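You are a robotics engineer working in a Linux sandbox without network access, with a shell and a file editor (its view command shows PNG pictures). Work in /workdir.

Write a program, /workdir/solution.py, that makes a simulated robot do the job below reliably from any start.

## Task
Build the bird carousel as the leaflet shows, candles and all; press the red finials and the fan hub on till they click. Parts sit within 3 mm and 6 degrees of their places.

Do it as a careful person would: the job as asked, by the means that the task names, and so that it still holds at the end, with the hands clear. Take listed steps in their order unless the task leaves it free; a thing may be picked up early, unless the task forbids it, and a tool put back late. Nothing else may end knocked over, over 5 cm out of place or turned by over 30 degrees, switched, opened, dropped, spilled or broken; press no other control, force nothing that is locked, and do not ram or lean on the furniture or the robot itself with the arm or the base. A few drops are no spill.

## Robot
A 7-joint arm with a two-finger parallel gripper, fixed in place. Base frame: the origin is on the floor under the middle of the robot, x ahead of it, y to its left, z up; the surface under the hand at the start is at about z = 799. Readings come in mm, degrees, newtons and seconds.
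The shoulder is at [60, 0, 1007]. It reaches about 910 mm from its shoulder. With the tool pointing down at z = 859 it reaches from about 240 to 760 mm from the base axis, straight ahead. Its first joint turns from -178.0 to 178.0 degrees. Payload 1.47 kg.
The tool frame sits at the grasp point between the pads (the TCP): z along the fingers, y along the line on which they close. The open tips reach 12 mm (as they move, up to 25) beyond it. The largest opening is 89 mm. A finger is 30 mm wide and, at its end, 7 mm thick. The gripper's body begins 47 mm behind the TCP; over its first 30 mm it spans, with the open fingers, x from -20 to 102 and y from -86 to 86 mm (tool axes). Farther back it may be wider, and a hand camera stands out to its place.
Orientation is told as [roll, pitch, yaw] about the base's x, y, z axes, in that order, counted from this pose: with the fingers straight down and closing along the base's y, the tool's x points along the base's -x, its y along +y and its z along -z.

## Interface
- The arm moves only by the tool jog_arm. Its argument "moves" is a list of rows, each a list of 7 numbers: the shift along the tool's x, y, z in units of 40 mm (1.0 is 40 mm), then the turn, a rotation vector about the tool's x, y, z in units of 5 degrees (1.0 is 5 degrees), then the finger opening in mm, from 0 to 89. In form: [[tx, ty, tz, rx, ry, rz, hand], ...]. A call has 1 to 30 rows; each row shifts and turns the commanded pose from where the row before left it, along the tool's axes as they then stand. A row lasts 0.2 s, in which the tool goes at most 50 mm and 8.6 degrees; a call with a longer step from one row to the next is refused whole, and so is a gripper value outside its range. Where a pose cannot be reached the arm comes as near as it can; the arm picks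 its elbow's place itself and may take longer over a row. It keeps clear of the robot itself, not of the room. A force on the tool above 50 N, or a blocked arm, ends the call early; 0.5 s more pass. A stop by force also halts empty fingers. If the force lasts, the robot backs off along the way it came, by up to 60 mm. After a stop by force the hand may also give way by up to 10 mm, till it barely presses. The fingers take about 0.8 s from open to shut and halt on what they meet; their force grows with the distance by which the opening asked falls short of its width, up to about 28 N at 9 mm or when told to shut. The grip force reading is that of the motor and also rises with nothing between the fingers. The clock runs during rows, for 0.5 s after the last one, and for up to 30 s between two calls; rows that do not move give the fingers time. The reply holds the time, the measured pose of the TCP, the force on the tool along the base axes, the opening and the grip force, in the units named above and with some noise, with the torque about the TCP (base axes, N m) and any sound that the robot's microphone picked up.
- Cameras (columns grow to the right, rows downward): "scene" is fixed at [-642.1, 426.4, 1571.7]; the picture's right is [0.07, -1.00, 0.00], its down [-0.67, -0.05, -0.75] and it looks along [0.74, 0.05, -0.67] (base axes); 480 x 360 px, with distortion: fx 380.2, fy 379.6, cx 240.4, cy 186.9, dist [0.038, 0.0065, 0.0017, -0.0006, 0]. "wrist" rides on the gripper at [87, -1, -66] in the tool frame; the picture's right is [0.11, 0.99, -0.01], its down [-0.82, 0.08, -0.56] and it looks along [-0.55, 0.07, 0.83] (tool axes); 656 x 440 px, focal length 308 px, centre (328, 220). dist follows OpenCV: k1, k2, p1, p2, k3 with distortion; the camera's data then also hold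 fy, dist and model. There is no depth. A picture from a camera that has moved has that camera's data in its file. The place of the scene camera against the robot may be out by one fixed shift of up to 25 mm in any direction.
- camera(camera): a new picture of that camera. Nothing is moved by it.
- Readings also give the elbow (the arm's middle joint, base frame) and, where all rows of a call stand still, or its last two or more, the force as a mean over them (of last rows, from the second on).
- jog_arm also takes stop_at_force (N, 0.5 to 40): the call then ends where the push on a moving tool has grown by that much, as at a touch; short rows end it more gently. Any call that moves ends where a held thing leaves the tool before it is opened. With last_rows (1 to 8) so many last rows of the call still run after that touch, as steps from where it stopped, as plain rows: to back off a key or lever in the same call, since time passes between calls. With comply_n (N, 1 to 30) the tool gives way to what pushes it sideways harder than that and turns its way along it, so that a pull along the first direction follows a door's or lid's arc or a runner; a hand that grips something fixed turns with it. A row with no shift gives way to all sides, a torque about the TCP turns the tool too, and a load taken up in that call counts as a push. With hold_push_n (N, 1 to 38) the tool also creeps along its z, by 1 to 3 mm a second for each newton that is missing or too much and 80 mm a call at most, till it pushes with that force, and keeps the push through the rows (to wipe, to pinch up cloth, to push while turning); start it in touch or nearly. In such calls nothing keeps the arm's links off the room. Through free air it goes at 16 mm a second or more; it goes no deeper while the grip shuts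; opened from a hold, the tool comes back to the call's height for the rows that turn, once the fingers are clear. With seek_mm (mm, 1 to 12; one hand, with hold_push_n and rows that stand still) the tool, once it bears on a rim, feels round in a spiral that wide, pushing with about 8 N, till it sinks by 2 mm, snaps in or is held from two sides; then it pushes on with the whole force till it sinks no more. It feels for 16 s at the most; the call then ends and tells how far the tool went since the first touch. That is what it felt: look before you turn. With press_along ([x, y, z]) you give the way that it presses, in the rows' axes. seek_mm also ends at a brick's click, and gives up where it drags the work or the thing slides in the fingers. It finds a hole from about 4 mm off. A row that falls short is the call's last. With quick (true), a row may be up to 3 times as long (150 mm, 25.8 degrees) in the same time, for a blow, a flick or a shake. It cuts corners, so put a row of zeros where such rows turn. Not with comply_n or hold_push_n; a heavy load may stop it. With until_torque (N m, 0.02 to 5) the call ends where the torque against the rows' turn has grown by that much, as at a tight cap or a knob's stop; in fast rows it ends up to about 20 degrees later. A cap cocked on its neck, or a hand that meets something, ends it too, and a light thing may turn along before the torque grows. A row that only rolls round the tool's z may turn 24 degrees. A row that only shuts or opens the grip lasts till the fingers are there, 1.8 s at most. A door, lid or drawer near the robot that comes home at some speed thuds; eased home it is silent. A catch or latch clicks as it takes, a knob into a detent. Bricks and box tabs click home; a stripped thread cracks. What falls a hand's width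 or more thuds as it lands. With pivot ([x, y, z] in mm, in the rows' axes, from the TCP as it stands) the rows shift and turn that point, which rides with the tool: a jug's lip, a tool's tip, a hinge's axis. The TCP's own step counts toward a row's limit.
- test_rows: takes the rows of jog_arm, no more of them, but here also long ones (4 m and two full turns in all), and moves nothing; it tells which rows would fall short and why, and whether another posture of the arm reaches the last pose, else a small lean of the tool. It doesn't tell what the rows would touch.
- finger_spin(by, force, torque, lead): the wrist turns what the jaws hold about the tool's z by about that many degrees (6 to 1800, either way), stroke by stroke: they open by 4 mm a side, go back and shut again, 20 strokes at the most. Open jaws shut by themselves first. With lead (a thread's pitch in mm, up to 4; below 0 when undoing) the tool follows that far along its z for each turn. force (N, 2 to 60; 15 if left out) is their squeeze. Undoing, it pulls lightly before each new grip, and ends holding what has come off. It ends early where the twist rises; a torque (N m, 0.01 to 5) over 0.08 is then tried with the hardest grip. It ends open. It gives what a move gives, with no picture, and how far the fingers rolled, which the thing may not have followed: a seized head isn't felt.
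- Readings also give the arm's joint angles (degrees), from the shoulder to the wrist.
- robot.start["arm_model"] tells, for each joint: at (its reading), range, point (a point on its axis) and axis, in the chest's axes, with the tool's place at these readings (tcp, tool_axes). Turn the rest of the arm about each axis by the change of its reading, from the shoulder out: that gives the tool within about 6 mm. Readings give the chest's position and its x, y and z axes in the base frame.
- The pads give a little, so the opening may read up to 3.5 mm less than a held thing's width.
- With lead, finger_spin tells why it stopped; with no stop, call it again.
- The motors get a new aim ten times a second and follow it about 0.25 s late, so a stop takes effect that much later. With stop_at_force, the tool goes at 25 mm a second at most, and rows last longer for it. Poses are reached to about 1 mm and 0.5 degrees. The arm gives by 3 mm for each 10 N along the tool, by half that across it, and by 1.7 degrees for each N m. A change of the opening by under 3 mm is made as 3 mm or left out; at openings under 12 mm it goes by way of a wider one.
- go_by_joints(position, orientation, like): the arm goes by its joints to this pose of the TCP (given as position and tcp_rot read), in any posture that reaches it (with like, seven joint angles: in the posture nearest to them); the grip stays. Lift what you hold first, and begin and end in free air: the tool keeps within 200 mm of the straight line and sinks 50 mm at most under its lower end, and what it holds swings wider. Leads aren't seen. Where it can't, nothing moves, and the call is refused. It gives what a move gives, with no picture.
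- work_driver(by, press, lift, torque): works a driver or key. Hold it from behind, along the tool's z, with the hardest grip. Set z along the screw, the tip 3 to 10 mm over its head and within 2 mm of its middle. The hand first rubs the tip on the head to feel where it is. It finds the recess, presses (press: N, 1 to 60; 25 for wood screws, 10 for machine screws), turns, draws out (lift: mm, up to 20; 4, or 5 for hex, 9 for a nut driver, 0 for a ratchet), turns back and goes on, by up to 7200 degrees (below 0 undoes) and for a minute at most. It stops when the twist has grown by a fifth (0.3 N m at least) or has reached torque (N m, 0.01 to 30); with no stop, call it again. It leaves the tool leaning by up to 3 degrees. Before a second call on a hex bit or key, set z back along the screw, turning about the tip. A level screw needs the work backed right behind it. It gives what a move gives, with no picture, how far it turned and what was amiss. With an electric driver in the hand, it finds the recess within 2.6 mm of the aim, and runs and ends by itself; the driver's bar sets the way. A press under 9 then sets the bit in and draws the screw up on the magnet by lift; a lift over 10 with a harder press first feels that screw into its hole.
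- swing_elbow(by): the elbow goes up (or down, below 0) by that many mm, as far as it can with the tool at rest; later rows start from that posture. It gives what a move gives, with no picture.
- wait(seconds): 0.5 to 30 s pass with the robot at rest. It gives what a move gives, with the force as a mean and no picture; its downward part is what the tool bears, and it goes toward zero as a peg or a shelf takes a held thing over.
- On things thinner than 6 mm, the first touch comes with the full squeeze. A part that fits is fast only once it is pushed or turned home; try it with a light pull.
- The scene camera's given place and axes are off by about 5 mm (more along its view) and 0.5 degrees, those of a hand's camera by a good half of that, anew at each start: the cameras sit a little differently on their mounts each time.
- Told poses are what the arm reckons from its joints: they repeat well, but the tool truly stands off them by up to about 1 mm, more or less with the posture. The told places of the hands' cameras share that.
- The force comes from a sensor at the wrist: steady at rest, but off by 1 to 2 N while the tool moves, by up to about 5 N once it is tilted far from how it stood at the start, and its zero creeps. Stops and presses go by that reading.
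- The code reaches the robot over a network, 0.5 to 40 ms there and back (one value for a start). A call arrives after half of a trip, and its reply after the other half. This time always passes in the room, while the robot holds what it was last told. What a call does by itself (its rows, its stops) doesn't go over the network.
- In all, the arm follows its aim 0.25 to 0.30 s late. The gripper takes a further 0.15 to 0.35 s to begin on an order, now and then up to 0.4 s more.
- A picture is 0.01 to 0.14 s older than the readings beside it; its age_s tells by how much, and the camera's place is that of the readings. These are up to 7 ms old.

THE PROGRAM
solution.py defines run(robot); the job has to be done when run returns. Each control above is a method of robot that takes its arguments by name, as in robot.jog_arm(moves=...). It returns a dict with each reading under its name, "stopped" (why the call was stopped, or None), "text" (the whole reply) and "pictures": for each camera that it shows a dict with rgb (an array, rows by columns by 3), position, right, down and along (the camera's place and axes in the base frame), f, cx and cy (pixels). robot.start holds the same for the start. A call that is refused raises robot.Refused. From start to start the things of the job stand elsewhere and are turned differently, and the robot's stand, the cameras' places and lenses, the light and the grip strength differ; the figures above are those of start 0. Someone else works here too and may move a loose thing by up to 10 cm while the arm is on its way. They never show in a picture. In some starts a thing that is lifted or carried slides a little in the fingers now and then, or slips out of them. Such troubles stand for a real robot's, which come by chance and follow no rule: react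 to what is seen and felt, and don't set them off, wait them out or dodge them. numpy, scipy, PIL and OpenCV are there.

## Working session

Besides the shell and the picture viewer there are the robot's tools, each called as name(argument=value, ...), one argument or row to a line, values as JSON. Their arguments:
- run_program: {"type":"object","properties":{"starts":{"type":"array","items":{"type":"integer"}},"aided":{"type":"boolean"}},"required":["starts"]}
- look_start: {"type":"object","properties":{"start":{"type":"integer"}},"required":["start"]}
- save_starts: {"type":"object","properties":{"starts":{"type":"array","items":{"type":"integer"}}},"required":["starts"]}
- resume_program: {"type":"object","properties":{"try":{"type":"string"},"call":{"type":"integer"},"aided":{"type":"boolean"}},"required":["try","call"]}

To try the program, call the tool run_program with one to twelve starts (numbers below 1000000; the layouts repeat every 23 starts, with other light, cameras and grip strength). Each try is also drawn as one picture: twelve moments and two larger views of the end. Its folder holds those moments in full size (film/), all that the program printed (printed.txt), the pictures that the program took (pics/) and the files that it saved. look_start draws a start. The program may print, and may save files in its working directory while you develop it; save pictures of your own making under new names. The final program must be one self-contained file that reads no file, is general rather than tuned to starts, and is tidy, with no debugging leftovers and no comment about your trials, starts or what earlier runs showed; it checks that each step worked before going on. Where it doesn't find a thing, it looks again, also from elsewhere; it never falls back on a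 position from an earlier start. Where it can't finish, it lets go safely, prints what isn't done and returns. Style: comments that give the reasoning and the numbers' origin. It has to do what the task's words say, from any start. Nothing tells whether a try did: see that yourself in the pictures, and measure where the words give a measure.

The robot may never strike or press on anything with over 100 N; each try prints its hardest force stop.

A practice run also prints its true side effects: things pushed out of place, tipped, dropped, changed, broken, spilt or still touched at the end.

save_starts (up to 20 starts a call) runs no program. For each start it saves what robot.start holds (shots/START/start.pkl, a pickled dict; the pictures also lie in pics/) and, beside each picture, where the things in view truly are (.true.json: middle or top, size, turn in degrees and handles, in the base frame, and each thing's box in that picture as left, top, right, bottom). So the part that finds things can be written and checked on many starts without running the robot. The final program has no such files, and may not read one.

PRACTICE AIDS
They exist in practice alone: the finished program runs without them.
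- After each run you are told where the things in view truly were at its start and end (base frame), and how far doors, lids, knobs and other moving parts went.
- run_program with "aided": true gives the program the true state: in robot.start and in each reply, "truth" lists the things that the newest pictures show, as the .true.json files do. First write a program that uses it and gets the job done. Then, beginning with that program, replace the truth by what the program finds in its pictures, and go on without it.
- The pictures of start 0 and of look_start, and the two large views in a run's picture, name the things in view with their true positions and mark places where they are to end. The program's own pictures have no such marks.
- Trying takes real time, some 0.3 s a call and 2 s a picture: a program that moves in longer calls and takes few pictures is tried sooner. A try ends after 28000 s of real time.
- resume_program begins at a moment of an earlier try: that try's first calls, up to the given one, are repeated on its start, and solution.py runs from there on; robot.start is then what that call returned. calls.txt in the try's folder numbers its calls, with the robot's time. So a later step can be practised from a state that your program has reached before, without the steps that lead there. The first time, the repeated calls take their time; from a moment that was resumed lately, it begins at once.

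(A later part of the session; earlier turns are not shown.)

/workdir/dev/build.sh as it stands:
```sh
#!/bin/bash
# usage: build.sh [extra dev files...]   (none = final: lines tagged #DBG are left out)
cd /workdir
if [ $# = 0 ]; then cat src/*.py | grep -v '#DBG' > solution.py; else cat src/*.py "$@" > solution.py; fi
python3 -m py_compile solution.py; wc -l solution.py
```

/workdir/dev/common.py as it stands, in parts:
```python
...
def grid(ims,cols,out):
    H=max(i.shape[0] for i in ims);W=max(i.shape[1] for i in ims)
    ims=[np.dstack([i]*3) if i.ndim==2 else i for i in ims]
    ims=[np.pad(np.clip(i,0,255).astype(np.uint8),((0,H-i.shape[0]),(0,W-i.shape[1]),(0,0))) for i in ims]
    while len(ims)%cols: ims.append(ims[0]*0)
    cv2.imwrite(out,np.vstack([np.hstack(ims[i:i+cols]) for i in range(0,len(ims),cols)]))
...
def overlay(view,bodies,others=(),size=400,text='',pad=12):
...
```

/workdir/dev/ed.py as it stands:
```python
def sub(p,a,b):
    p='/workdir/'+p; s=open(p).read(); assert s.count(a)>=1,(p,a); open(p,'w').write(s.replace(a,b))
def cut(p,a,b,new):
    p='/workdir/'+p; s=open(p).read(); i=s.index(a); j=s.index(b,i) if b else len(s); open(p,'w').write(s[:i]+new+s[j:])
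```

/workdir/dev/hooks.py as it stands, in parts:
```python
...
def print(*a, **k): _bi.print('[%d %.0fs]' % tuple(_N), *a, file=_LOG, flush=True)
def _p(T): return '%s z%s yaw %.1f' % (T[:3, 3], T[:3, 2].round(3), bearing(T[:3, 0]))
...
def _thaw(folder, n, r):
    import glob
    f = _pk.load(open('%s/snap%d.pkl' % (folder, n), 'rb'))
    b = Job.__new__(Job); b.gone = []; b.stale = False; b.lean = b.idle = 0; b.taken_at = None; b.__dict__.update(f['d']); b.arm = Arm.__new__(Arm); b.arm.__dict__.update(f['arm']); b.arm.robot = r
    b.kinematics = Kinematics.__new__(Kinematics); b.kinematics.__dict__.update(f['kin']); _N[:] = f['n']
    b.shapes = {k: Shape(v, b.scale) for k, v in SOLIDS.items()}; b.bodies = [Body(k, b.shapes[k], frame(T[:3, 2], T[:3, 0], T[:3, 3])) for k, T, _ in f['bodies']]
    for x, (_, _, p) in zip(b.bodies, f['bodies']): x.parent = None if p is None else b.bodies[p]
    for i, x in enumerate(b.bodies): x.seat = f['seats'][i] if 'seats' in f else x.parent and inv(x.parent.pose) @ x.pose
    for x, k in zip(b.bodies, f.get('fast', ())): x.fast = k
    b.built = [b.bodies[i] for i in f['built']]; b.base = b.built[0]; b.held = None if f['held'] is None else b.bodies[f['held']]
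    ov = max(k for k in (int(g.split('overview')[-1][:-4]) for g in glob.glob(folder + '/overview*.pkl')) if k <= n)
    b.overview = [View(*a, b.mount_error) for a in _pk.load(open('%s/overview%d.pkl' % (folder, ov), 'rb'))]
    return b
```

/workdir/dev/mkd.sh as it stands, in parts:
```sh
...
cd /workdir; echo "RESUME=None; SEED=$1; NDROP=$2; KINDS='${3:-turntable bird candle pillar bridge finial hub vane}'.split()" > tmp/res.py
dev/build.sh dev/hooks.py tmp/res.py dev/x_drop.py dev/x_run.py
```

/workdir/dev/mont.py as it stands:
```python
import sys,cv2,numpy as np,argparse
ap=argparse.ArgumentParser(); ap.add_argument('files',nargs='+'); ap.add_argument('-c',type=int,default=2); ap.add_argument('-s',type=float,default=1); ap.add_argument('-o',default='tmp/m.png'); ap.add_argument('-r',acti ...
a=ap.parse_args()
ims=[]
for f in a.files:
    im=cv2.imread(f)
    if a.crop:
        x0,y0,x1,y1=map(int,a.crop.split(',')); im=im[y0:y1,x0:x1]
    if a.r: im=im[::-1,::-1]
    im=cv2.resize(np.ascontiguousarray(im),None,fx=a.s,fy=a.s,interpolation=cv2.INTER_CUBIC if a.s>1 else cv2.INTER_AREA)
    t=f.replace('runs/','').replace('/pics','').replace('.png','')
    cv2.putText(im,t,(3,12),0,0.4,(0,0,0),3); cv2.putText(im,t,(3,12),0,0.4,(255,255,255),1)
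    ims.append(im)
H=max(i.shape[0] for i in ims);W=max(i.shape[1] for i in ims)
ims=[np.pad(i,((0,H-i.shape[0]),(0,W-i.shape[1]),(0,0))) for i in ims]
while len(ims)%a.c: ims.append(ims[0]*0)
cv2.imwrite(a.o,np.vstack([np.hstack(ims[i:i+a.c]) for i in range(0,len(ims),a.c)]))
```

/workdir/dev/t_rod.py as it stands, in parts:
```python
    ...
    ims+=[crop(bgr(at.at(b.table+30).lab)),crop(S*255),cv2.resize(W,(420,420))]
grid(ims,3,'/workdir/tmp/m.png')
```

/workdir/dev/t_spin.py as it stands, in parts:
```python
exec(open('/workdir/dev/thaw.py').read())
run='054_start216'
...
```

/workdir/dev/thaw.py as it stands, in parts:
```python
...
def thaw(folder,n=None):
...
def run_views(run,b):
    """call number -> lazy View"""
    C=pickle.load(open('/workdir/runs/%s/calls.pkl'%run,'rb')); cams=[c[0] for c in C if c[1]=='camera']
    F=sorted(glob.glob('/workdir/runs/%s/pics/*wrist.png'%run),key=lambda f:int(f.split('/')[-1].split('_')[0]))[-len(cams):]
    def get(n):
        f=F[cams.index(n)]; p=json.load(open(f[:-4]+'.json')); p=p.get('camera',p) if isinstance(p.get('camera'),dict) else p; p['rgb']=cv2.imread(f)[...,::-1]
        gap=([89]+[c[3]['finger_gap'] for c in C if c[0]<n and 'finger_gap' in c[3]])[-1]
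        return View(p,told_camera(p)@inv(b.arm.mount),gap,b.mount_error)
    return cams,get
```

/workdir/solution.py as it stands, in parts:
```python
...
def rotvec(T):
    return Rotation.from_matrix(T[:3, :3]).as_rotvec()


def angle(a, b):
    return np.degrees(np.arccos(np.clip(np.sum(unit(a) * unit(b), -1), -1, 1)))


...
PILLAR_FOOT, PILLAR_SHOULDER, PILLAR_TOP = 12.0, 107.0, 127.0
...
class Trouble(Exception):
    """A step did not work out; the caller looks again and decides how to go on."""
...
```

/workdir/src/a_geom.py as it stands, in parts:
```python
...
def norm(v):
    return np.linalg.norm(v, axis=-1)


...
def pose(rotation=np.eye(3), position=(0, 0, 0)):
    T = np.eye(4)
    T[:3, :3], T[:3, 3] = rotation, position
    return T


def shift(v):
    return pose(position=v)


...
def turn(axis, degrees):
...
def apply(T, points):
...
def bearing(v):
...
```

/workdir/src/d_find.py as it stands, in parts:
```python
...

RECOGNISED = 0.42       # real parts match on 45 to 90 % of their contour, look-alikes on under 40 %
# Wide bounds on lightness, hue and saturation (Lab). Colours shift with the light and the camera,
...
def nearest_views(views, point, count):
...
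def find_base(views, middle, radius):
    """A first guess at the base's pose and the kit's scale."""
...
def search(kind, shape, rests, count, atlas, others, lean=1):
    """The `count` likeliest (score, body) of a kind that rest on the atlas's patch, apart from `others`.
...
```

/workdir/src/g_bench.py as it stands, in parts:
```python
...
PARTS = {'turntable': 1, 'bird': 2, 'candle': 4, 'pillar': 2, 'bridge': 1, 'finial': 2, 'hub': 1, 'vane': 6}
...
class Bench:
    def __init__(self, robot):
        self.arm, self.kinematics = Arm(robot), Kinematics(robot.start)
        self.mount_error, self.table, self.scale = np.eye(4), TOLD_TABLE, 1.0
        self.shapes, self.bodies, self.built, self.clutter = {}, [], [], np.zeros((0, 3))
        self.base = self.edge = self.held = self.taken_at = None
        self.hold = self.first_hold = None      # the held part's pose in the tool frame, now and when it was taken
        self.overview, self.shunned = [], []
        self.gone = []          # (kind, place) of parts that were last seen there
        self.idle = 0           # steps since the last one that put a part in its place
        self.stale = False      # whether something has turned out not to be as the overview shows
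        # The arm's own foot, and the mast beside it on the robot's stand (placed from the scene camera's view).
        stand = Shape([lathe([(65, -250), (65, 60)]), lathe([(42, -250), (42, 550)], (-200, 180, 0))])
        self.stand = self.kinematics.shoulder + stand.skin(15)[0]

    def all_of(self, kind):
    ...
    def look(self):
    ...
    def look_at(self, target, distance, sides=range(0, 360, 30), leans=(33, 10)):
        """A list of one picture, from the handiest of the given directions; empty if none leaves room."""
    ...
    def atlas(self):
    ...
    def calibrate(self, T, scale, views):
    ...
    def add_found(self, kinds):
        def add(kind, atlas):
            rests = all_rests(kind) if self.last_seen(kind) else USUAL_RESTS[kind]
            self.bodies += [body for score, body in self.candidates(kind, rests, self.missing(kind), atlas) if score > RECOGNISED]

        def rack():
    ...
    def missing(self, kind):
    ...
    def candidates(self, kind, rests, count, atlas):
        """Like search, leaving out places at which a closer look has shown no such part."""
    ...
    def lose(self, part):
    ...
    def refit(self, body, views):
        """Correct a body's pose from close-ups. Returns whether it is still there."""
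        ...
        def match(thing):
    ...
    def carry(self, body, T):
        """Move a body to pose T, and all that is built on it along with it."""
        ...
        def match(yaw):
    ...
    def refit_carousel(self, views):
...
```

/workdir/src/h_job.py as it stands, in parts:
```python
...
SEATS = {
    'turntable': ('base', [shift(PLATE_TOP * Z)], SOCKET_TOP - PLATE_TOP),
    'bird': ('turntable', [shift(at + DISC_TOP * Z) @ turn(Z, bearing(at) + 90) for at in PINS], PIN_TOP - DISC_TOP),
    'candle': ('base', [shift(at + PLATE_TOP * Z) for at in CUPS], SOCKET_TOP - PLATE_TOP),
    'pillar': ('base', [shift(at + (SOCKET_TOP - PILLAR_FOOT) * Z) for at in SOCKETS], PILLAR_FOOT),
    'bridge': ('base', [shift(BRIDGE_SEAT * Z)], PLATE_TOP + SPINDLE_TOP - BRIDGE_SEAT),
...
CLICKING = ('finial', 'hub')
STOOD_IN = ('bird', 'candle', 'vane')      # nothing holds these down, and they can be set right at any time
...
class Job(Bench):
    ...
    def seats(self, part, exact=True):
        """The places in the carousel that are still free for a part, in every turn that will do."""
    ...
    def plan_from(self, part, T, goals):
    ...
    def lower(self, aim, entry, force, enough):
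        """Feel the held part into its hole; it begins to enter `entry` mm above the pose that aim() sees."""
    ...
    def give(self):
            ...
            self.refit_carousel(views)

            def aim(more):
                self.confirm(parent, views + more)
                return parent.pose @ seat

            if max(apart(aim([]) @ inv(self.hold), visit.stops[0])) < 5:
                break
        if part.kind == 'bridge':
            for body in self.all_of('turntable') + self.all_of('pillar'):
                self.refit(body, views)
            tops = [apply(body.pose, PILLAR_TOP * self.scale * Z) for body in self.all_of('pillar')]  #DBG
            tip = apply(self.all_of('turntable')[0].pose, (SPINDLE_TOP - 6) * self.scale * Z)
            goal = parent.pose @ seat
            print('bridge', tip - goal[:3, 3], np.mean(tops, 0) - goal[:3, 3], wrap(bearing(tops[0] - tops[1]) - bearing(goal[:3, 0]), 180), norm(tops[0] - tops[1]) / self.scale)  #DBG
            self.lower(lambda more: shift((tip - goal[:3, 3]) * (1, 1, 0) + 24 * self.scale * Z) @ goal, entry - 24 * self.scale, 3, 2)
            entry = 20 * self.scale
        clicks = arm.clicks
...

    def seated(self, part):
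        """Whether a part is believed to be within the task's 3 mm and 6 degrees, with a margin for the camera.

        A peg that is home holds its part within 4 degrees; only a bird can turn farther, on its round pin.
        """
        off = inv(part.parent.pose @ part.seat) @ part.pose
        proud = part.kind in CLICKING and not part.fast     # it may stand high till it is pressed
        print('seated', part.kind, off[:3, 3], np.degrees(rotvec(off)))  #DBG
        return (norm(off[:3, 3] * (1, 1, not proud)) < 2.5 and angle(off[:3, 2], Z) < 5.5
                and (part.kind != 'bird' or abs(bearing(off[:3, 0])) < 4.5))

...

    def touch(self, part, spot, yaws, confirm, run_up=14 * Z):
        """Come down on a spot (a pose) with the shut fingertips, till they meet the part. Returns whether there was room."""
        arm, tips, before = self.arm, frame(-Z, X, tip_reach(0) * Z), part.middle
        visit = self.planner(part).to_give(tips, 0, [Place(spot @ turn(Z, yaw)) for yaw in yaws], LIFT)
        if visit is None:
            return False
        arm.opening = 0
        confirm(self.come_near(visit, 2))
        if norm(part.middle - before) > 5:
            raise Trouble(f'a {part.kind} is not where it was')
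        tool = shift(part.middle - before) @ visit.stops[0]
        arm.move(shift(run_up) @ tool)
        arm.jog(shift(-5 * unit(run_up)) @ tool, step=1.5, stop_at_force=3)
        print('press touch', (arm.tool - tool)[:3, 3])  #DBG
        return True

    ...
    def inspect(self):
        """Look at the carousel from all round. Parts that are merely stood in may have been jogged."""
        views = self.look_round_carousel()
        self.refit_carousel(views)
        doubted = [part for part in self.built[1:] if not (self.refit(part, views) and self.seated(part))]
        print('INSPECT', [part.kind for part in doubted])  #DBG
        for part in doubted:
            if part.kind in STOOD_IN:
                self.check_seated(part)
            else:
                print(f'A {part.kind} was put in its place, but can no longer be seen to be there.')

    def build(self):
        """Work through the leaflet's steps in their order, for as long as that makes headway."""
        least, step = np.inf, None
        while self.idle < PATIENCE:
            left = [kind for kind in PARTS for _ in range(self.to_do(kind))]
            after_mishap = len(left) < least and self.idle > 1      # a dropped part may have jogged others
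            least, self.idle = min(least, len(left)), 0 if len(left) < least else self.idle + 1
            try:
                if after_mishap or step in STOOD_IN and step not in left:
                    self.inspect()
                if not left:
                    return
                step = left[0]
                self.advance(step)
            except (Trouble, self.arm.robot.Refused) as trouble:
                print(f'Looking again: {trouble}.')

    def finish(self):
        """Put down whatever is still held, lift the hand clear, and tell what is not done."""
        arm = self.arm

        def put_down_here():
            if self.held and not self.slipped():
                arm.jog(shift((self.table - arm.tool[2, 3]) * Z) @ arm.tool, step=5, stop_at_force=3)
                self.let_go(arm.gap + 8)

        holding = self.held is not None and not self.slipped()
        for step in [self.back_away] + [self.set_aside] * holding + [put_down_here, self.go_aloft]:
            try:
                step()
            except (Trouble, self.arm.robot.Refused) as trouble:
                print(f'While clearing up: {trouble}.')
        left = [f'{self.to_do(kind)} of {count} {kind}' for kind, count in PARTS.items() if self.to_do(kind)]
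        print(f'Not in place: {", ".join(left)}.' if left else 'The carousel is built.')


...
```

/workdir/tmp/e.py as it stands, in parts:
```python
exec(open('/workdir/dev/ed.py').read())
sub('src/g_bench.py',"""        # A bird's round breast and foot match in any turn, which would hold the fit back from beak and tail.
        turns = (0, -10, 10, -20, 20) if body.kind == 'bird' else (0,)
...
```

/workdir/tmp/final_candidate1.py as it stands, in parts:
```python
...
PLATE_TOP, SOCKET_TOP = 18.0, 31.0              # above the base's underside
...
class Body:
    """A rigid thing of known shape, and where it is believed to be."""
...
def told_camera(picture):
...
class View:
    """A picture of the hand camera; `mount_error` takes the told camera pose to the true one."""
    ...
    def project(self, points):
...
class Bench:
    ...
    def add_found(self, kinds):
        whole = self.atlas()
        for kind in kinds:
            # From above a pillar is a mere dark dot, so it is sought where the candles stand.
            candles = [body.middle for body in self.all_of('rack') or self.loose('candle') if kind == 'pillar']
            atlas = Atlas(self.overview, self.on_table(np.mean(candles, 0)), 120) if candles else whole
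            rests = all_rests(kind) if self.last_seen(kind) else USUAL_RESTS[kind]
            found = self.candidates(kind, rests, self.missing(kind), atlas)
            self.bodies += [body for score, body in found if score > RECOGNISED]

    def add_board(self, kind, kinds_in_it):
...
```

```bash
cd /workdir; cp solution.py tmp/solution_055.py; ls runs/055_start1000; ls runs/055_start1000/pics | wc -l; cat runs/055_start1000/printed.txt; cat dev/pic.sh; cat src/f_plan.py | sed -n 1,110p
```

```text
calls.txt
film
film.png
pics
printed.txt
solution.py
550
Looking again: a bird did not stay in its place.
Not in place: 1 of 2 bird, 3 of 6 vane.
#!/bin/bash
# pic.sh run call... : montage of the wrist pictures taken at those (log) call numbers
cd /workdir; r=$1; shift
python3 dev/mont.py $(python3 - $r "$@" <<'P'
import pickle,sys,glob
C=[c[0] for c in pickle.load(open('runs/%s/calls.pkl'%sys.argv[1],'rb')) if c[1]=='camera']
F=sorted(glob.glob('runs/%s/pics/*wrist.png'%sys.argv[1]),key=lambda f:int(f.split('/')[-1].split('_')[0]))[-len(C):]
print(*[F[min(range(len(C)),key=lambda i:abs(C[i]-int(n)))] for n in sys.argv[2:]])
P
) -c ${C:-2} -r -s ${S:-1}


# ---------------------------------------------------------------------------------------------
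# Planning: which grasp, and which way, leave the hand enough room
# ---------------------------------------------------------------------------------------------

Pinch = collections.namedtuple('Pinch', 'point axis width depth cost roll', defaults=(0, 0))
Grasp = collections.namedtuple('Grasp', 'pose settled width cost')      # the tool on the part, before and after closing
Place = collections.namedtuple('Place', 'pose cost seat', defaults=(0, None))       # a pose for the part
Visit = collections.namedtuple('Visit', 'cost place opening stops joints')  # stops: there, behind it, above it
Plan = collections.namedtuple('Plan', 'cost grasp take give')

# Where a part may be pinched; depth is how far the tips should reach past the point. A vane's stem
# may also be pinched askew: the pads roll it onto its nearer flats, or hold it across its diagonal.
PINCHES = {
    'turntable': [Pinch(146.5 * Z, Y, 5.9, 6), Pinch(115 * Z, Y, 5.9, 10, 1), Pinch(74 * Z, Y, 14.8, 10, 0.5)],
    'bird': [Pinch(BREAST, Y, 16.8, 9)],
    'candle': [Pinch(42 * Z, Y, 12.8, 12)],
    'pillar': [Pinch(98 * Z, Y, 15.8, 18), Pinch(75 * Z, Y, 15.8, 12, 0.5)],
    'bridge': [Pinch(x * X + 8 * Z, Y, 22, 6, x / 12) for x in (0, 24, 38)],
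    'finial': [Pinch(12.5 * Z, Y, 18.6, 7)],
    'hub': [Pinch(11 * Z, Y, 48, 8)],
    'vane': [Pinch(STEM + 3.85 * Z, Y, 9.7, 8), Pinch(3 * X + 10 * Z, Y, 9.7, 8, 3)]
    + [Pinch(STEM + x * X, Z, 12.3, 4, 0.5) for x in (6.5, 8.5, 10.5)]
    + [Pinch(STEM + x * X, apply(turn(X, roll), Y), stem_width(roll), 5, 3 + 2 * (x < 0), settled - roll)
       for roll, settled, x in ((-20, 0, 0), (18, 0, 0), (35, 0, 0), (35, 0, -12), (52, 52, 1), (70, 90, 8))]}
# Further pinches, good only for turning a part over: beak to tail, by the foot, top to underside, by the peg.
# A fallen bird lies with its tail on the table, so there the pinch is askew, to keep both fingers level.
TURNING_PINCHES = {
    'bird': [Pinch(0.6 * X + 31 * Z, unit((43, 0, 8)), 43.8, 6, 1)]
    + [Pinch(1.6 * side * Y + 31.3 * Z, unit((43, 9 * side, 8)), 43.6, 5.5, 2) for side in (-1, 1)]
    + [Pinch(5 * Z, heading(a), 15.8, 6, 4) for a in range(0, 180, 45)],
    'bridge': [Pinch(5.5 * Z + y * Y, Z, 11, 6, 1) for y in (-7, 7)],
    'vane': [Pinch(-10 * Z, X, 5.6, 6)]}
# The turns about its z that leave a part the same to the fingers.
ROUND = range(0, 360, 15)
SAME_TO_HOLD = {'bird': (0,), 'bridge': (0, 180), 'vane': (0,)}

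# Clearances at which the hand's boxes (plate, rib, knuckle, links, camera, housing, housing, wrist)
# and a carried part are comfortable. The farther from the tips, the less exactly they are known.
COMFORT = np.array([3.5, 4, 7, 9, 12, 14, 20, 25, 12])
TOO_TIGHT = 0.2         # share of those clearances below which a pose is ruled out
BACK_OFF = 65           # the hand looks at a part from this far behind the grasp
LIFT = 45               # clears the pegs of the rack and the board three times over


@functools.cache
def grasps_for(kind, shape, turning):
    """Every way of laying the pads over the pinch points that keeps the rest of the hand off the part."""
    grasps, scale = [], shape.scale
    for point, axis, width, depth, cost, roll in PINCHES[kind] + TURNING_PINCHES.get(kind, []) * turning:
        # Less than 3 mm inside a pad's edge, a rounded part is squeezed out.
        for side, pitch, deep, along in itertools.product((1, -1), ROUND, {depth, (depth + 3) / 2, 3},
                                                          (0, -5, 5, -9, 9, -12, 12)):
            z = apply(turn(axis, pitch), unit(np.cross(axis, X if abs(axis[0]) < 0.1 else Y)))
            T = frame(z, np.cross(side * axis, z), point * scale) @ shift((along, 0, deep - tip_reach(width * scale)))
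            if Room(shape.points, -np.inf).spare(T, width * scale + 1.2) > 0.1:
                blind = kind == 'vane' and T[0, 0] > 0      # the fingers hide the peg from the camera
                grasps.append(Grasp(T, about(point * scale, turn(X, roll)) @ T, width * scale,
                                    cost + 5.5 * (1 - deep / depth) ** 2 + abs(along / 8.5) ** 3 + 3 * blind))
    return grasps


def lean_cost(lean):
    """An upright hand is the most exact and has the most room; one that points upward is of no use here."""
    return np.where(lean < 93, (lean / 50) ** 2, np.inf)


def squeeze(spare):
    """The cost of having only this share of the comfortable clearances."""
    return np.where(spare > TOO_TIGHT, 1.2 / np.clip(spare, TOO_TIGHT, 1.5) - 0.8, np.inf)


class Room:
    """The table and a cloud of points that the hand must keep clear of."""

    def __init__(self, points, table):
        self.points, self.table = points, table

    def near(self, point, radius):
        return Room(self.points[norm(self.points - point) < radius], self.table)

    def heights(self, tools, low, high):
        """How far each box in the tool frame stays above the table, for one tool pose or many."""
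        up = tools[..., 2, :3].copy()
        up[..., 1] = -np.abs(up[..., 1])        # the boxes stand for whichever finger is lower
        return up @ (low + high).T / 2 - np.abs(up) @ (high - low).T / 2 + tools[..., 2, 3:] - self.table

    def spare(self, tool, opening, load=None):
        """The hand's least clearance as a share of what is comfortable; `load` is a box in the tool frame."""
        low, high = hand_boxes(opening, load)
        gaps = self.heights(tool, low, high)
        if gaps.min() > 0:
            x, y, z = np.float32(apply(inv(tool), self.points).T)
            y = np.abs(y)       # the hand is the same on both sides

            def outside(a, b):
                return np.max([a[0] - x, x - b[0], a[1] - y, y - b[1], a[2] - z, z - b[2]], 0)

            close = outside(low.min(0), high.max(0)) < 45
            x, y, z = x[close], y[close], z[close]
            gaps = np.minimum(gaps, outside(low.T[..., None], high.T[..., None]).min(1, initial=np.inf))
        return np.min(gaps / COMFORT[:len(gaps)])

    def tightness(self, tools, opening):
        """A cost for the tightest of these poses; infinite if the hand would touch something."""
        least = 1.5
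        for tool in tools:
            least = min(least, self.spare(tool, opening))
            if least < TOO_TIGHT:
```

View /workdir/runs/055_start1000/film.png

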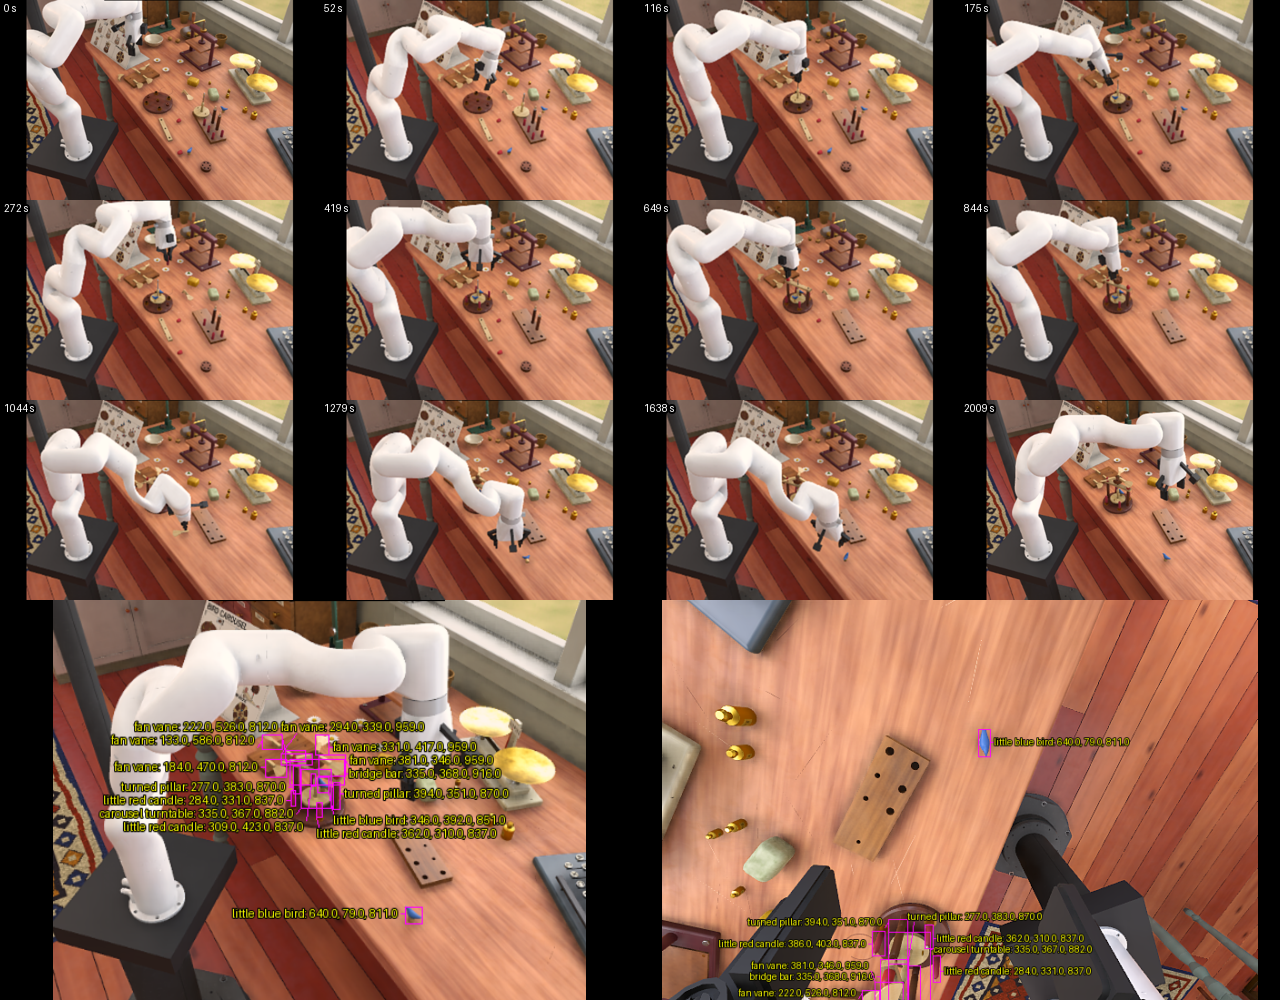

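```bash
cd /workdir && cat > dev/final.py <<'E'
# offline tools for tries of the final build (no log): views by call number, calibrated on the base
exec(open('/workdir/dev/thaw.py').read())
def load(run):
    L=[l.split() for l in open('/workdir/runs/%s/calls.txt'%run)]; cams=[(int(l[0]),float(l[1])) for l in L if l[-1]=='camera']
    F=sorted(glob.glob('/workdir/runs/%s/pics/*wrist.png'%run),key=lambda f:int(f.split('/')[-1].split('_')[0]))[-len(cams):]
    b=thaw('054_start232'); b.gone=[]
    def get(i):
        f=F[i]; p=json.load(open(f[:-4]+'.json')); p=p.get('camera',p) if isinstance(p.get('camera'),dict) else p; p['rgb']=cv2.imread(f)[...,::-1]
        return View(p,told_camera(p)@inv(b.arm.mount),89,b.mount_error)
    b.mount_error=np.eye(4); b.table=799; b.edge=None; b.overview=[get(i) for i in range(1,13)]
    T,s=find_base(b.overview,b.atlas().middle,400); V=nearest_views(b.overview,T[:3,3],6); b.calibrate(T,s,V)
    b.calibrate(b.base.pose,b.scale,V[:3]+[get(i) for i in range(13,20)])
    return b,cams,get
def put(b,kind,parent,k=0):
    seat=SEATS[kind][1][k]; seat=pose(seat[:3,:3],seat[:3,3]*b.scale); x=Body(kind,b.shapes[kind],parent.pose@seat); x.parent,x.seat=parent,seat; b.bodies.append(x); b.built.append(x); return x
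E
cat > dev/t_b1000.py <<'E'
exec(open('/workdir/dev/final.py').read())
b,cams,get=load('055_start1000'); mid=apply(b.base.pose,110*Z); print(b.scale,b.base.pose[:3,3],bearing(b.base.pose[:3,0]))
I=[i for i in range(20,len(cams)) for v in [get(i)] if abs(norm(v.eye-mid)-290)<9 and norm(v.project(mid)-v.centre)<15]
print([(i,cams[i]) for i in I])
tt=put(b,'turntable',b.base); birds=[put(b,'bird',tt,k) for k in (0,1)]; ims=[]
groups=np.split(I,np.flatnonzero(np.diff(I)>2)+1)
for g,G in enumerate(groups):
    if g==1: [put(b,'candle',b.base,k) for k in range(4)]
    if g==2: [put(b,'pillar',b.base,k) for k in range(2)]; put(b,'bridge',b.base); put(b,'hub',tt)
    V=[get(i) for i in G]; b.refit_carousel(V); ok=[b.refit(x,V) for x in birds]
    line=bearing(birds[0].pose[:3,3]-birds[1].pose[:3,3])-90
    print(G,ok,'tt %.1f line %.1f'%(bearing(tt.pose[:3,0]),line),['%.1f'%bearing(x.pose[:3,0]) for x in birds],[(inv(tt.pose@x.seat)@x.pose)[:3,3].round(1) for x in birds])
    if g in(0,2): ims+=[overlay(v,birds,b.bodies,300,str(cams[i])) for i,v in zip(G,V)]
grid(ims,4,'/workdir/tmp/m.png')
E
python3 dev/t_b1000.py
```

```text
0.9404188997819511 [334.65 367.16 792.33] 165.18665311888705
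[(40, (154, 231.6)), (41, (158, 238.2)), (42, (162, 241.7)), (43, (166, 245.8)), (68, (277, 416.7)), (69, (281, 419.9)), (70, (285, 424.4)), (71, (289, 428.5)), (159, (732, 1084.8)), (160, (736, 1090.9)), (161, (740, 1094.3)), (162, (744, 1098.5)), (163, (745, 1102.3))]
[40 41 42 43] [True, True] tt 166.8 line -192.6 ['-13.0', '164.3'] [array([0.3, 0. , 0.2]), array([ 0.2, -0.3,  0.3])]
[68 69 70 71] [True, True] tt 167.5 line -191.8 ['-13.5', '165.4'] [array([ 0.5, -0.1,  0.3]), array([ 0.2, -0.3,  0.4])]
[159 160 161 162 163] [True, True] tt 166.3 line -193.2 ['-14.7', '162.7'] [array([0.4, 0.2, 0.4]), array([ 0.1, -0.3,  0.4])]
```

View /workdir/tmp/m.png

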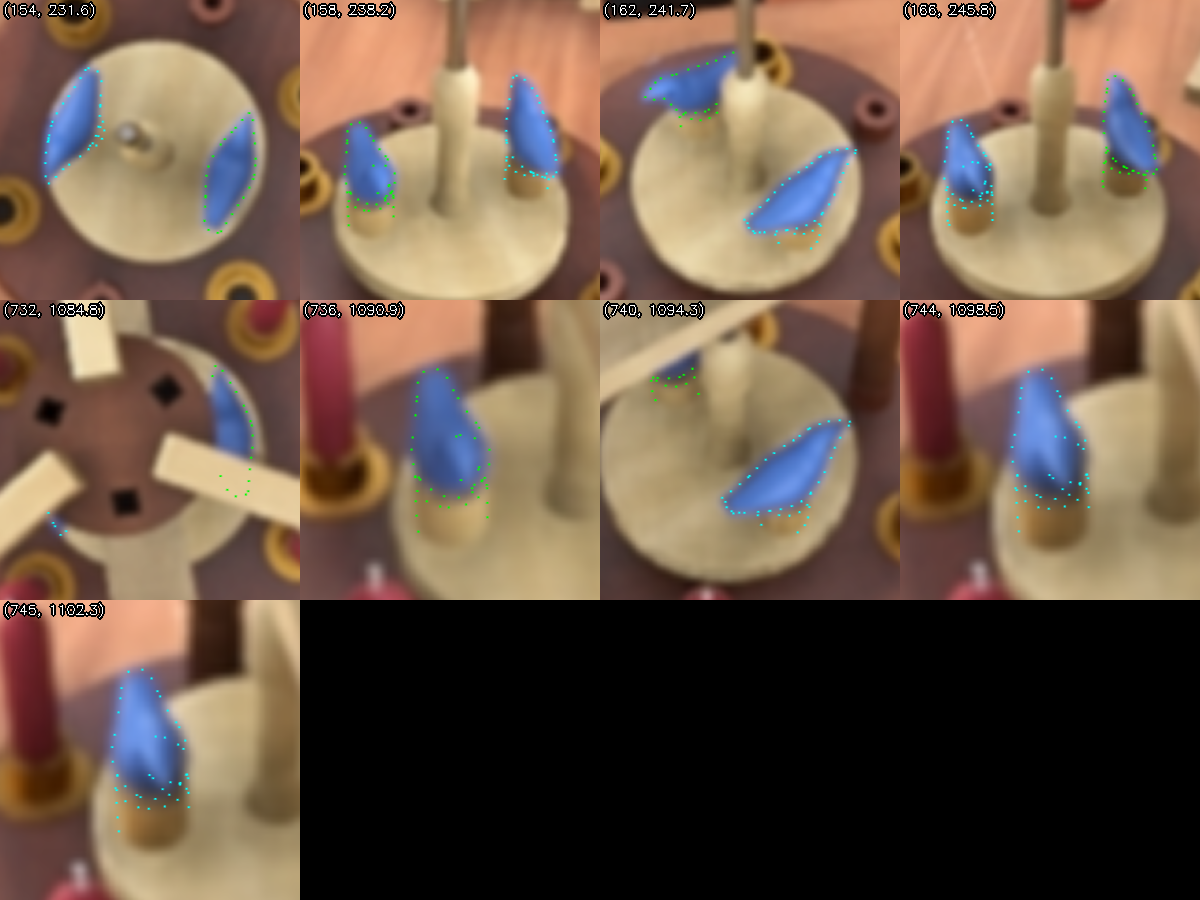

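```bash
cd /workdir && cat > dev/t_yaw.py <<'E'
import re,glob,numpy as np,pickle
wrap=lambda a,p:(a+p/2)%p-p/2
R=[]
for f in sorted(glob.glob('/workdir/runs/0[345]*_start*/log.txt')):
    r=f.split('/')[-2]
    if r[:3] not in('036','038','046','048','054'): continue
    C={c[0]:c[3].get('truth') for c in pickle.load(open(f.replace('log.txt','calls.pkl'),'rb')) if c[1]=='camera'}
    stage=0; last=None; P=[]
    for l in open(f):
        if 'took candle' in l: stage=max(stage,1)
        if 'took bridge' in l: stage=2
        m=re.search(r'refit bird m ([\d.]+).*-> \[(.*?)\]',l)
        if m: last=np.array(m[2].split(),float)
        m=re.match(r'\[(\d+) .*seated bird \[(.*?)\] \[(.*?)\]',l)
        if m and C.get(int(m[1])):
            T=C[int(m[1])]; tt=[t for t in T if 'turntable' in t['name']]; B=[t for t in T if 'bird' in t['name'] and np.hypot(*(np.array(t['centre'][:2])-last[:2]))<8]
            if tt and B:
                key=[k for k in B[0] if k in('turn','yaw')][0]
                o=np.array(m[2].split(),float); v=np.array(m[3].split(),float)
                R.append((stage,v[2],wrap(B[0][key]-tt[0][key],180),np.linalg.norm(o),np.hypot(*v[:2])))
R=np.array(R); np.set_printoptions(precision=1,suppress=True)
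for s in range(3):
    A=R[R[:,0]==s]; e=A[:,1]-A[:,2]; print(s,len(A),'err mean %.1f sd %.1f'%(e.mean(),e.std()),np.percentile(e,[0,5,95,100]),'true',np.percentile(A[:,2],[0,5,50,95,100]),'meas',np.percentile(A[:,1],[0,5,50,95,100]),'pos',A[:,3].max().round(1),'lean',A[:,4].max().round(1))
E
python3 dev/t_yaw.py; cat dev/t_late.py | head -20; sed -n 110,165p src/f_plan.py
```

```text
0 141 err mean 0.2 sd 0.9 [-1.8 -1.   1.6  4.1] true [-6. -4.  0.  3.  6.] meas [-6.5 -3.4 -0.2  2.9  5.5] pos 1.0 lean 0.7
1 63 err mean 0.3 sd 0.9 [-1.7 -1.2  1.9  2.6] true [-5.  -3.   0.   2.9  4. ] meas [-3.8 -2.7 -0.1  3.   4.8] pos 1.2 lean 0.7
2 98 err mean -0.1 sd 1.0 [-2.5 -1.8  1.5  3.1] true [-4.  -3.   0.   2.1  4. ] meas [-3.9 -3.4 -0.7  2.5  4.4] pos 1.2 lean 0.8
exec(open('/workdir/dev/thaw.py').read())
for n in (804,841):
    b=thaw('044_start3',n); part=b.loose('bird')[0]
    t=time.time(); p=b.planner(part).plan(grasps_for('bird',part.shape,True),[Place(part.pose)],b.seats(part,False),b.entry('bird')+35)
    print(n,'%.0fs'%(time.time()-t),p and (p.grasp.width,p.grasp.cost,p.take.cost,p.give.cost,angle(p.take.stops[0][:3,2],-Z),angle(p.give.stops[0][:3,2],-Z)))
    t=time.time(); p=b.planner(part).plan(grasps_for('bird',part.shape,False),b.seats(part,False),b.seats(part,False),b.entry('bird')+35)
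    print(n,'%.0fs'%(time.time()-t),p and (p.grasp.width,p.grasp.cost,p.take.cost,p.give.cost,angle(p.take.stops[0][:3,2],-Z),angle(p.give.stops[0][:3,2],-Z)))
            if least < TOO_TIGHT:
                break
        return squeeze(least)

    def clears_arm(self, links):
        """Whether the forearm and the wrist (at most 55 mm from their centre lines) stay clear."""
        spine = np.vstack([*np.linspace(links[:, 3], links[:, 4], 8), links[:, 6]])
        high = self.points[self.points[:, 2] > spine[:, 2].min() - 70]
        return spine[:, 2].min() > self.table + 75 and not np.any(cKDTree(spine).query(high)[0] < 70)


class Planner:
    """Weighs poses of the hand; `shunned` lists tool poses at which something has gone wrong."""

    def __init__(self, kinematics, room, shunned):
        self.kinematics, self.room, self.shunned = kinematics, room, shunned

    def options(self, on_part, width, places):
        """The cheapest few hundred (cost with the table's nearness, cost without, place, tool pose)."""
        tools = np.array([place.pose for place in places]) @ on_part
        costs = lean_cost(angle(tools[:, :3, 2], -Z)) + [place.cost for place in places]
        costs += 3 * tools[:, 2, 1] ** 2 * (places[0].seat is None)     # a loose part may tip on the lower finger
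        for other in self.shunned:
            unlike = angle(tools[:, :3, 2], other[:3, 2]) + np.abs(wrap(angle(tools[:, :3, 1], other[:3, 1]), 180))
            costs += 6 * (norm((tools - other)[:, :3, 3]) < 30) * np.exp(-(unlike / 25) ** 2)
        least = costs + squeeze(np.min(self.room.heights(tools, *hand_boxes(width + 4)) / COMFORT[:-1], 1))
        return [(least[k], costs[k], places[k], tools[k]) for k in np.argsort(least)[:300] if least[k] < np.inf]

    def visit(self, options, openings, rise, limit=np.inf):
        """The best of the options, or None. The hand must be free both along its fingers and up by `rise`."""
        ranked = []
        for least, cost, place, tool in options:
            if least >= limit:
                break
            if cost + self.room.tightness([tool], openings[0]) >= limit:
                continue
            room = self.room.near(apply(tool, -150 * Z), 300)
            way = [tool @ shift(-back * Z) for back in (0, 15, 35, BACK_OFF)]
            tight = room.tightness(way + [shift(up * Z) @ tool for up in (20, LIFT, rise)], openings[0])
            if cost + tight < limit:
                # Wider jaws forgive more, so take the widest that costs little room.
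                opening = max(o for o in openings if o == openings[0] or room.tightness(way, o) < tight + 0.3)
                stops = [tool, way[-1], shift(rise * Z) @ tool]
                ranked.append(Visit(cost + tight + 0.3 * (opening == openings[0]), place, opening, stops, None))
        best = None
        for option in sorted(ranked, key=lambda visit: visit.cost):
            if option.cost >= limit:
                break
            strain, joints = self.kinematics.follow(option.stops)
            if option.cost + strain < limit and self.room.clears_arm(self.kinematics.forward(joints)[1]):
                best = option._replace(cost=option.cost + strain, joints=joints)
                limit = best.cost - 0.2
        return best

    def to_give(self, on_part, width, places, rise, limit=np.inf):
        # On the table the fingers open wide if they can, or a part might wedge between them as it topples.
```

```bash
cd /workdir && cat > dev/t_late2.py <<'E'
exec(open('/workdir/dev/thaw.py').read())
from multiprocessing import Pool
def one(a):
    run,yaw=a; b=thaw(run,-1); tt=b.all_of('turntable')[0]; b.shunned=[]
    b.carry(tt,b.base.pose@shift(PLATE_TOP*b.scale*Z)@turn(Z,yaw+180*round((bearing(tt.pose[:3,0])-bearing(b.base.pose[:3,0]))/180))); out=[]
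    for part in b.all_of('bird'):
        p=b.plan_from(part,part.pose,b.seats(part,False)); out.append(p and '%.0f/w%.0f'%(p.cost,p.grasp.width))
    return run[-3:],round(b.scale,2),yaw,out
if __name__=='__main__':
    for r in Pool(2).imap(one,[(r,y) for r in('054_start232','054_start265') for y in(0,-10,10,30,60)]): print(r,flush=True)
E
timeout 560 python3 dev/t_late2.py
```

```text
('232', np.float64(0.97), 0, [None, None])
('232', np.float64(0.97), -10, [None, None])
('232', np.float64(0.97), 10, [None, None])
('232', np.float64(0.97), 30, [None, None])
('232', np.float64(0.97), 60, [None, None])
('265', np.float64(1.02), 0, [None, None])
('265', np.float64(1.02), -10, [None, None])
('265', np.float64(1.02), 10, [None, None])
('265', np.float64(1.02), 30, [None, None])
('265', np.float64(1.02), 60, [None, None])
```

```bash
cd /workdir && python3 - <<'E'
exec(open('/workdir/dev/ed.py').read())
cut('src/h_job.py',"    def seated(self, part):","    def touch(",'''    def misfit(self, part):
        """How far a part is off its seat; 1 is the task's 3 mm or 6 degrees, less a margin for the camera.

        A peg that is home holds its part within 4 degrees; only a bird can turn farther, on its round pin.
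        """
        off = inv(part.parent.pose @ part.seat) @ part.pose
        proud = part.kind in CLICKING and not part.fast     # it may stand high till it is pressed
        print('seated', part.kind, off[:3, 3], np.degrees(rotvec(off)))  #DBG
        return max(norm(off[:3, 3] * (1, 1, not proud)) / 2.5, angle(off[:3, 2], Z) / 5.5,
                   (part.kind == 'bird') * abs(bearing(off[:3, 0])) / 4.5)

    def built_in(self, part):
        """Whether parts of later steps already stand round it."""
        later = list(PARTS)[list(PARTS).index(part.kind) + 1:]
        return any(body.kind in later for body in self.built)

    def seated(self, part):
        """Looks differ by up to 3 degrees, so a part that has passed and been built in must be clearly off to fail."""
        return self.misfit(part) < (1.6 if self.built_in(part) else 1)

    def check_seated(self, part):
        """See that a part is in its place, from here or else from other sides; if not, it counts as loose again."""
        views, facing = [self.look()], bearing(part.middle - self.kinematics.shoulder)
        if part.kind in ('bird', 'vane'):       # these show little from behind the hand, and best from above
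            views += self.look_at(part.middle, 220, leans=(20,))
        for side in (-90, 90, 0, None):
            self.refit_carousel(views)
            self.refit(part.parent, views)
            seen = self.refit(part, views)
            if seen and self.seated(part):
                return
            if side is not None:
                views += self.look_at(part.middle, 240, facing + side + np.array([-30, 0, 30]), (-20, 0))
        if seen and self.built_in(part) and self.misfit(part) < 3 and not self.plan_from(part, part.pose, self.seats(part)):
            return self.doubted.append(part)    # without room to put it back, it is better left a little askew
        if not part.fast:       # pulling at a part that has clicked would lift all that it is fixed to
            self.built.remove(part)
            part.parent = None
            if not seen:
                self.stale = True
                self.lose(part)
        raise Trouble(f'a {part.kind} did not stay in its place')

''')
cut('src/h_job.py',"        doubted = [part for part in self.built[1:]","    def build(self):",'''        failed = [part for part in self.built[1:] if not (self.refit(part, views) and self.seated(part))]
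        print('INSPECT', [part.kind for part in failed])  #DBG
        self.doubted = [part for part in failed if part.kind not in STOOD_IN]
        for part in failed:
            if part.kind in STOOD_IN:
                self.check_seated(part)

''')
sub('src/h_job.py',"""        print(f'Not in place: {", ".join(left)}.' if left else 'The carousel is built.')""",
"""        left += [f'perhaps a {part.kind}, which no longer looks seated' for part in self.doubted]
        print(f'Not in place: {"; ".join(left)}.' if left else 'The carousel is built.')""")
sub('src/g_bench.py',"""        self.idle = 0           # steps""","""        self.doubted = []       # built parts that look out of place, but cannot be taken up again
        self.idle = 0           # steps""")
sub('dev/thaw.py',"b.gone = []; ","b.gone = []; b.doubted = []; ")
sub('dev/hooks.py',"b.gone = []; ","b.gone = []; b.doubted = []; ")
E
dev/build.sh; awk 'length>128 {print FILENAME":"FNR": "length}' src/*.py | head -20; awk 'length>130' solution.py
python3 - <<'E'
exec(open('/workdir/dev/thaw.py').read())
b=thaw('054_start232',-1); import builtins; _p=print; print=lambda *a:None
_p([(x.kind[:3],round(float(b.misfit(x)),2),b.built_in(x),bool(b.seated(x))) for x in b.built[1:]])
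E
```

```text
2267 solution.py
src/g_bench.py:232: 130
src/h_job.py:141: 131
src/h_job.py:265: 129
src/h_job.py:306: 184
src/h_job.py:307: 135
        """Lay the open fingers round a part. Returns the plan, made anew if from close by it lies otherwise, and the tool pose."""
            self.lower(lambda more: shift((tip - goal[:3, 3]) * (1, 1, 0) + 24 * self.scale * Z) @ goal, entry - 24 * self.scale, 3, 2)
[('tur', 0.22, True, True), ('bir', 0.76, True, True), ('bir', 0.84, True, True), ('can', 0.11, True, True), ('can', 0.13, True, True), ('can', 0.13, True, True), ('can', 0.1, True, True), ('pil', 0.08, True, True), ('pil', 0.13, True, True), ('bri', 0.3, True, True), ('fin', 0.3, True, True), ('fin', 0.3, True, True), ('hub', 0.06, True, True), ('van', 0.54, False, True), ('van', 0.62, False, True), ('van', 0.54, False, True), ('van', 0.68, False, True), ('van', 0.54, False, True), ('van', 0.59, False, True)]
```

```bash
cd /workdir && python3 - <<'E'
exec(open('/workdir/dev/ed.py').read())
sub('src/h_job.py','"""Lay the open fingers round a part. Returns the plan, made anew if from close by it lies otherwise, and the tool pose."""',
 '"""Lay the open fingers round a part. Returns the plan (a new one if the part lies otherwise) and the tool pose."""')
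sub('src/h_job.py',"""            self.lower(lambda more: shift((tip - goal[:3, 3]) * (1, 1, 0) + 24 * self.scale * Z) @ goal, entry - 24 * self.scale, 3, 2)
            entry = 20 * self.scale
""","""            pegs = (PILLAR_TOP - PILLAR_SHOULDER) * self.scale
            threaded = shift((tip - goal[:3, 3]) * (1, 1, 0) + (pegs + 4) * Z) @ goal
            self.lower(lambda more: threaded, entry - pegs - 4, 3, 2)
            entry = pegs
""")
sub('src/h_job.py',"""        if part.kind == 'bridge':
            for body in""","""        if part.kind == 'bridge':       # it is first threaded onto the spindle, down to 4 mm over the pillars' pegs
            for body in""")
sub('src/g_bench.py',"""            self.bodies += [body for score, body in self.candidates(kind, rests, self.missing(kind), atlas) if score > RECOGNISED]
""","""            found = self.candidates(kind, rests, self.missing(kind), atlas)
            self.bodies += [body for score, body in found if score > RECOGNISED]
""")
sub('src/d_find.py',"# real parts match on 45 to 90 % of their contour, look-alikes on under 40 %","# real parts match on 45 to 90 % of their contour, look-alikes seldom on 40 %")
E
dev/build.sh; python3 - <<'E'
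import ast,re,builtins
s=open('/workdir/solution.py').read(); t=ast.parse(s)
names={n.name for n in ast.walk(t) if isinstance(n,(ast.FunctionDef,ast.ClassDef))}|{n.id for n in ast.walk(t) if isinstance(n,ast.Name) and isinstance(n.ctx,ast.Store)}
print('unused',[n for n in names if len(re.findall(r'\b%s\b'%n,s))<2])
args={a.arg for a in ast.walk(t) if isinstance(a,ast.arg)}|{(a.asname or a.name) for a in ast.walk(t) if isinstance(a,ast.alias)}|{h.name for h in ast.walk(t) if isinstance(h,ast.ExceptHandler)}
print('undefined',{n.id for n in ast.walk(t) if isinstance(n,ast.Name)}-names-args-set(dir(builtins)))
for f in ast.walk(t):
    if isinstance(f,ast.FunctionDef):
        st={n.id for n in ast.walk(f) if isinstance(n,ast.Name) and isinstance(n.ctx,ast.Store)}; ld={n.id for n in ast.walk(f) if isinstance(n,ast.Name) and isinstance(n.ctx,ast.Load)}
        if st-ld-{'_'}: print(f.name,st-ld-{'_'})
E
grep -niE "trial |earlier run|layout|debug|todo" solution.py | head; cp solution.py tmp/solution_056.py
```

```text
2270 solution.py
unused []
undefined set()
```

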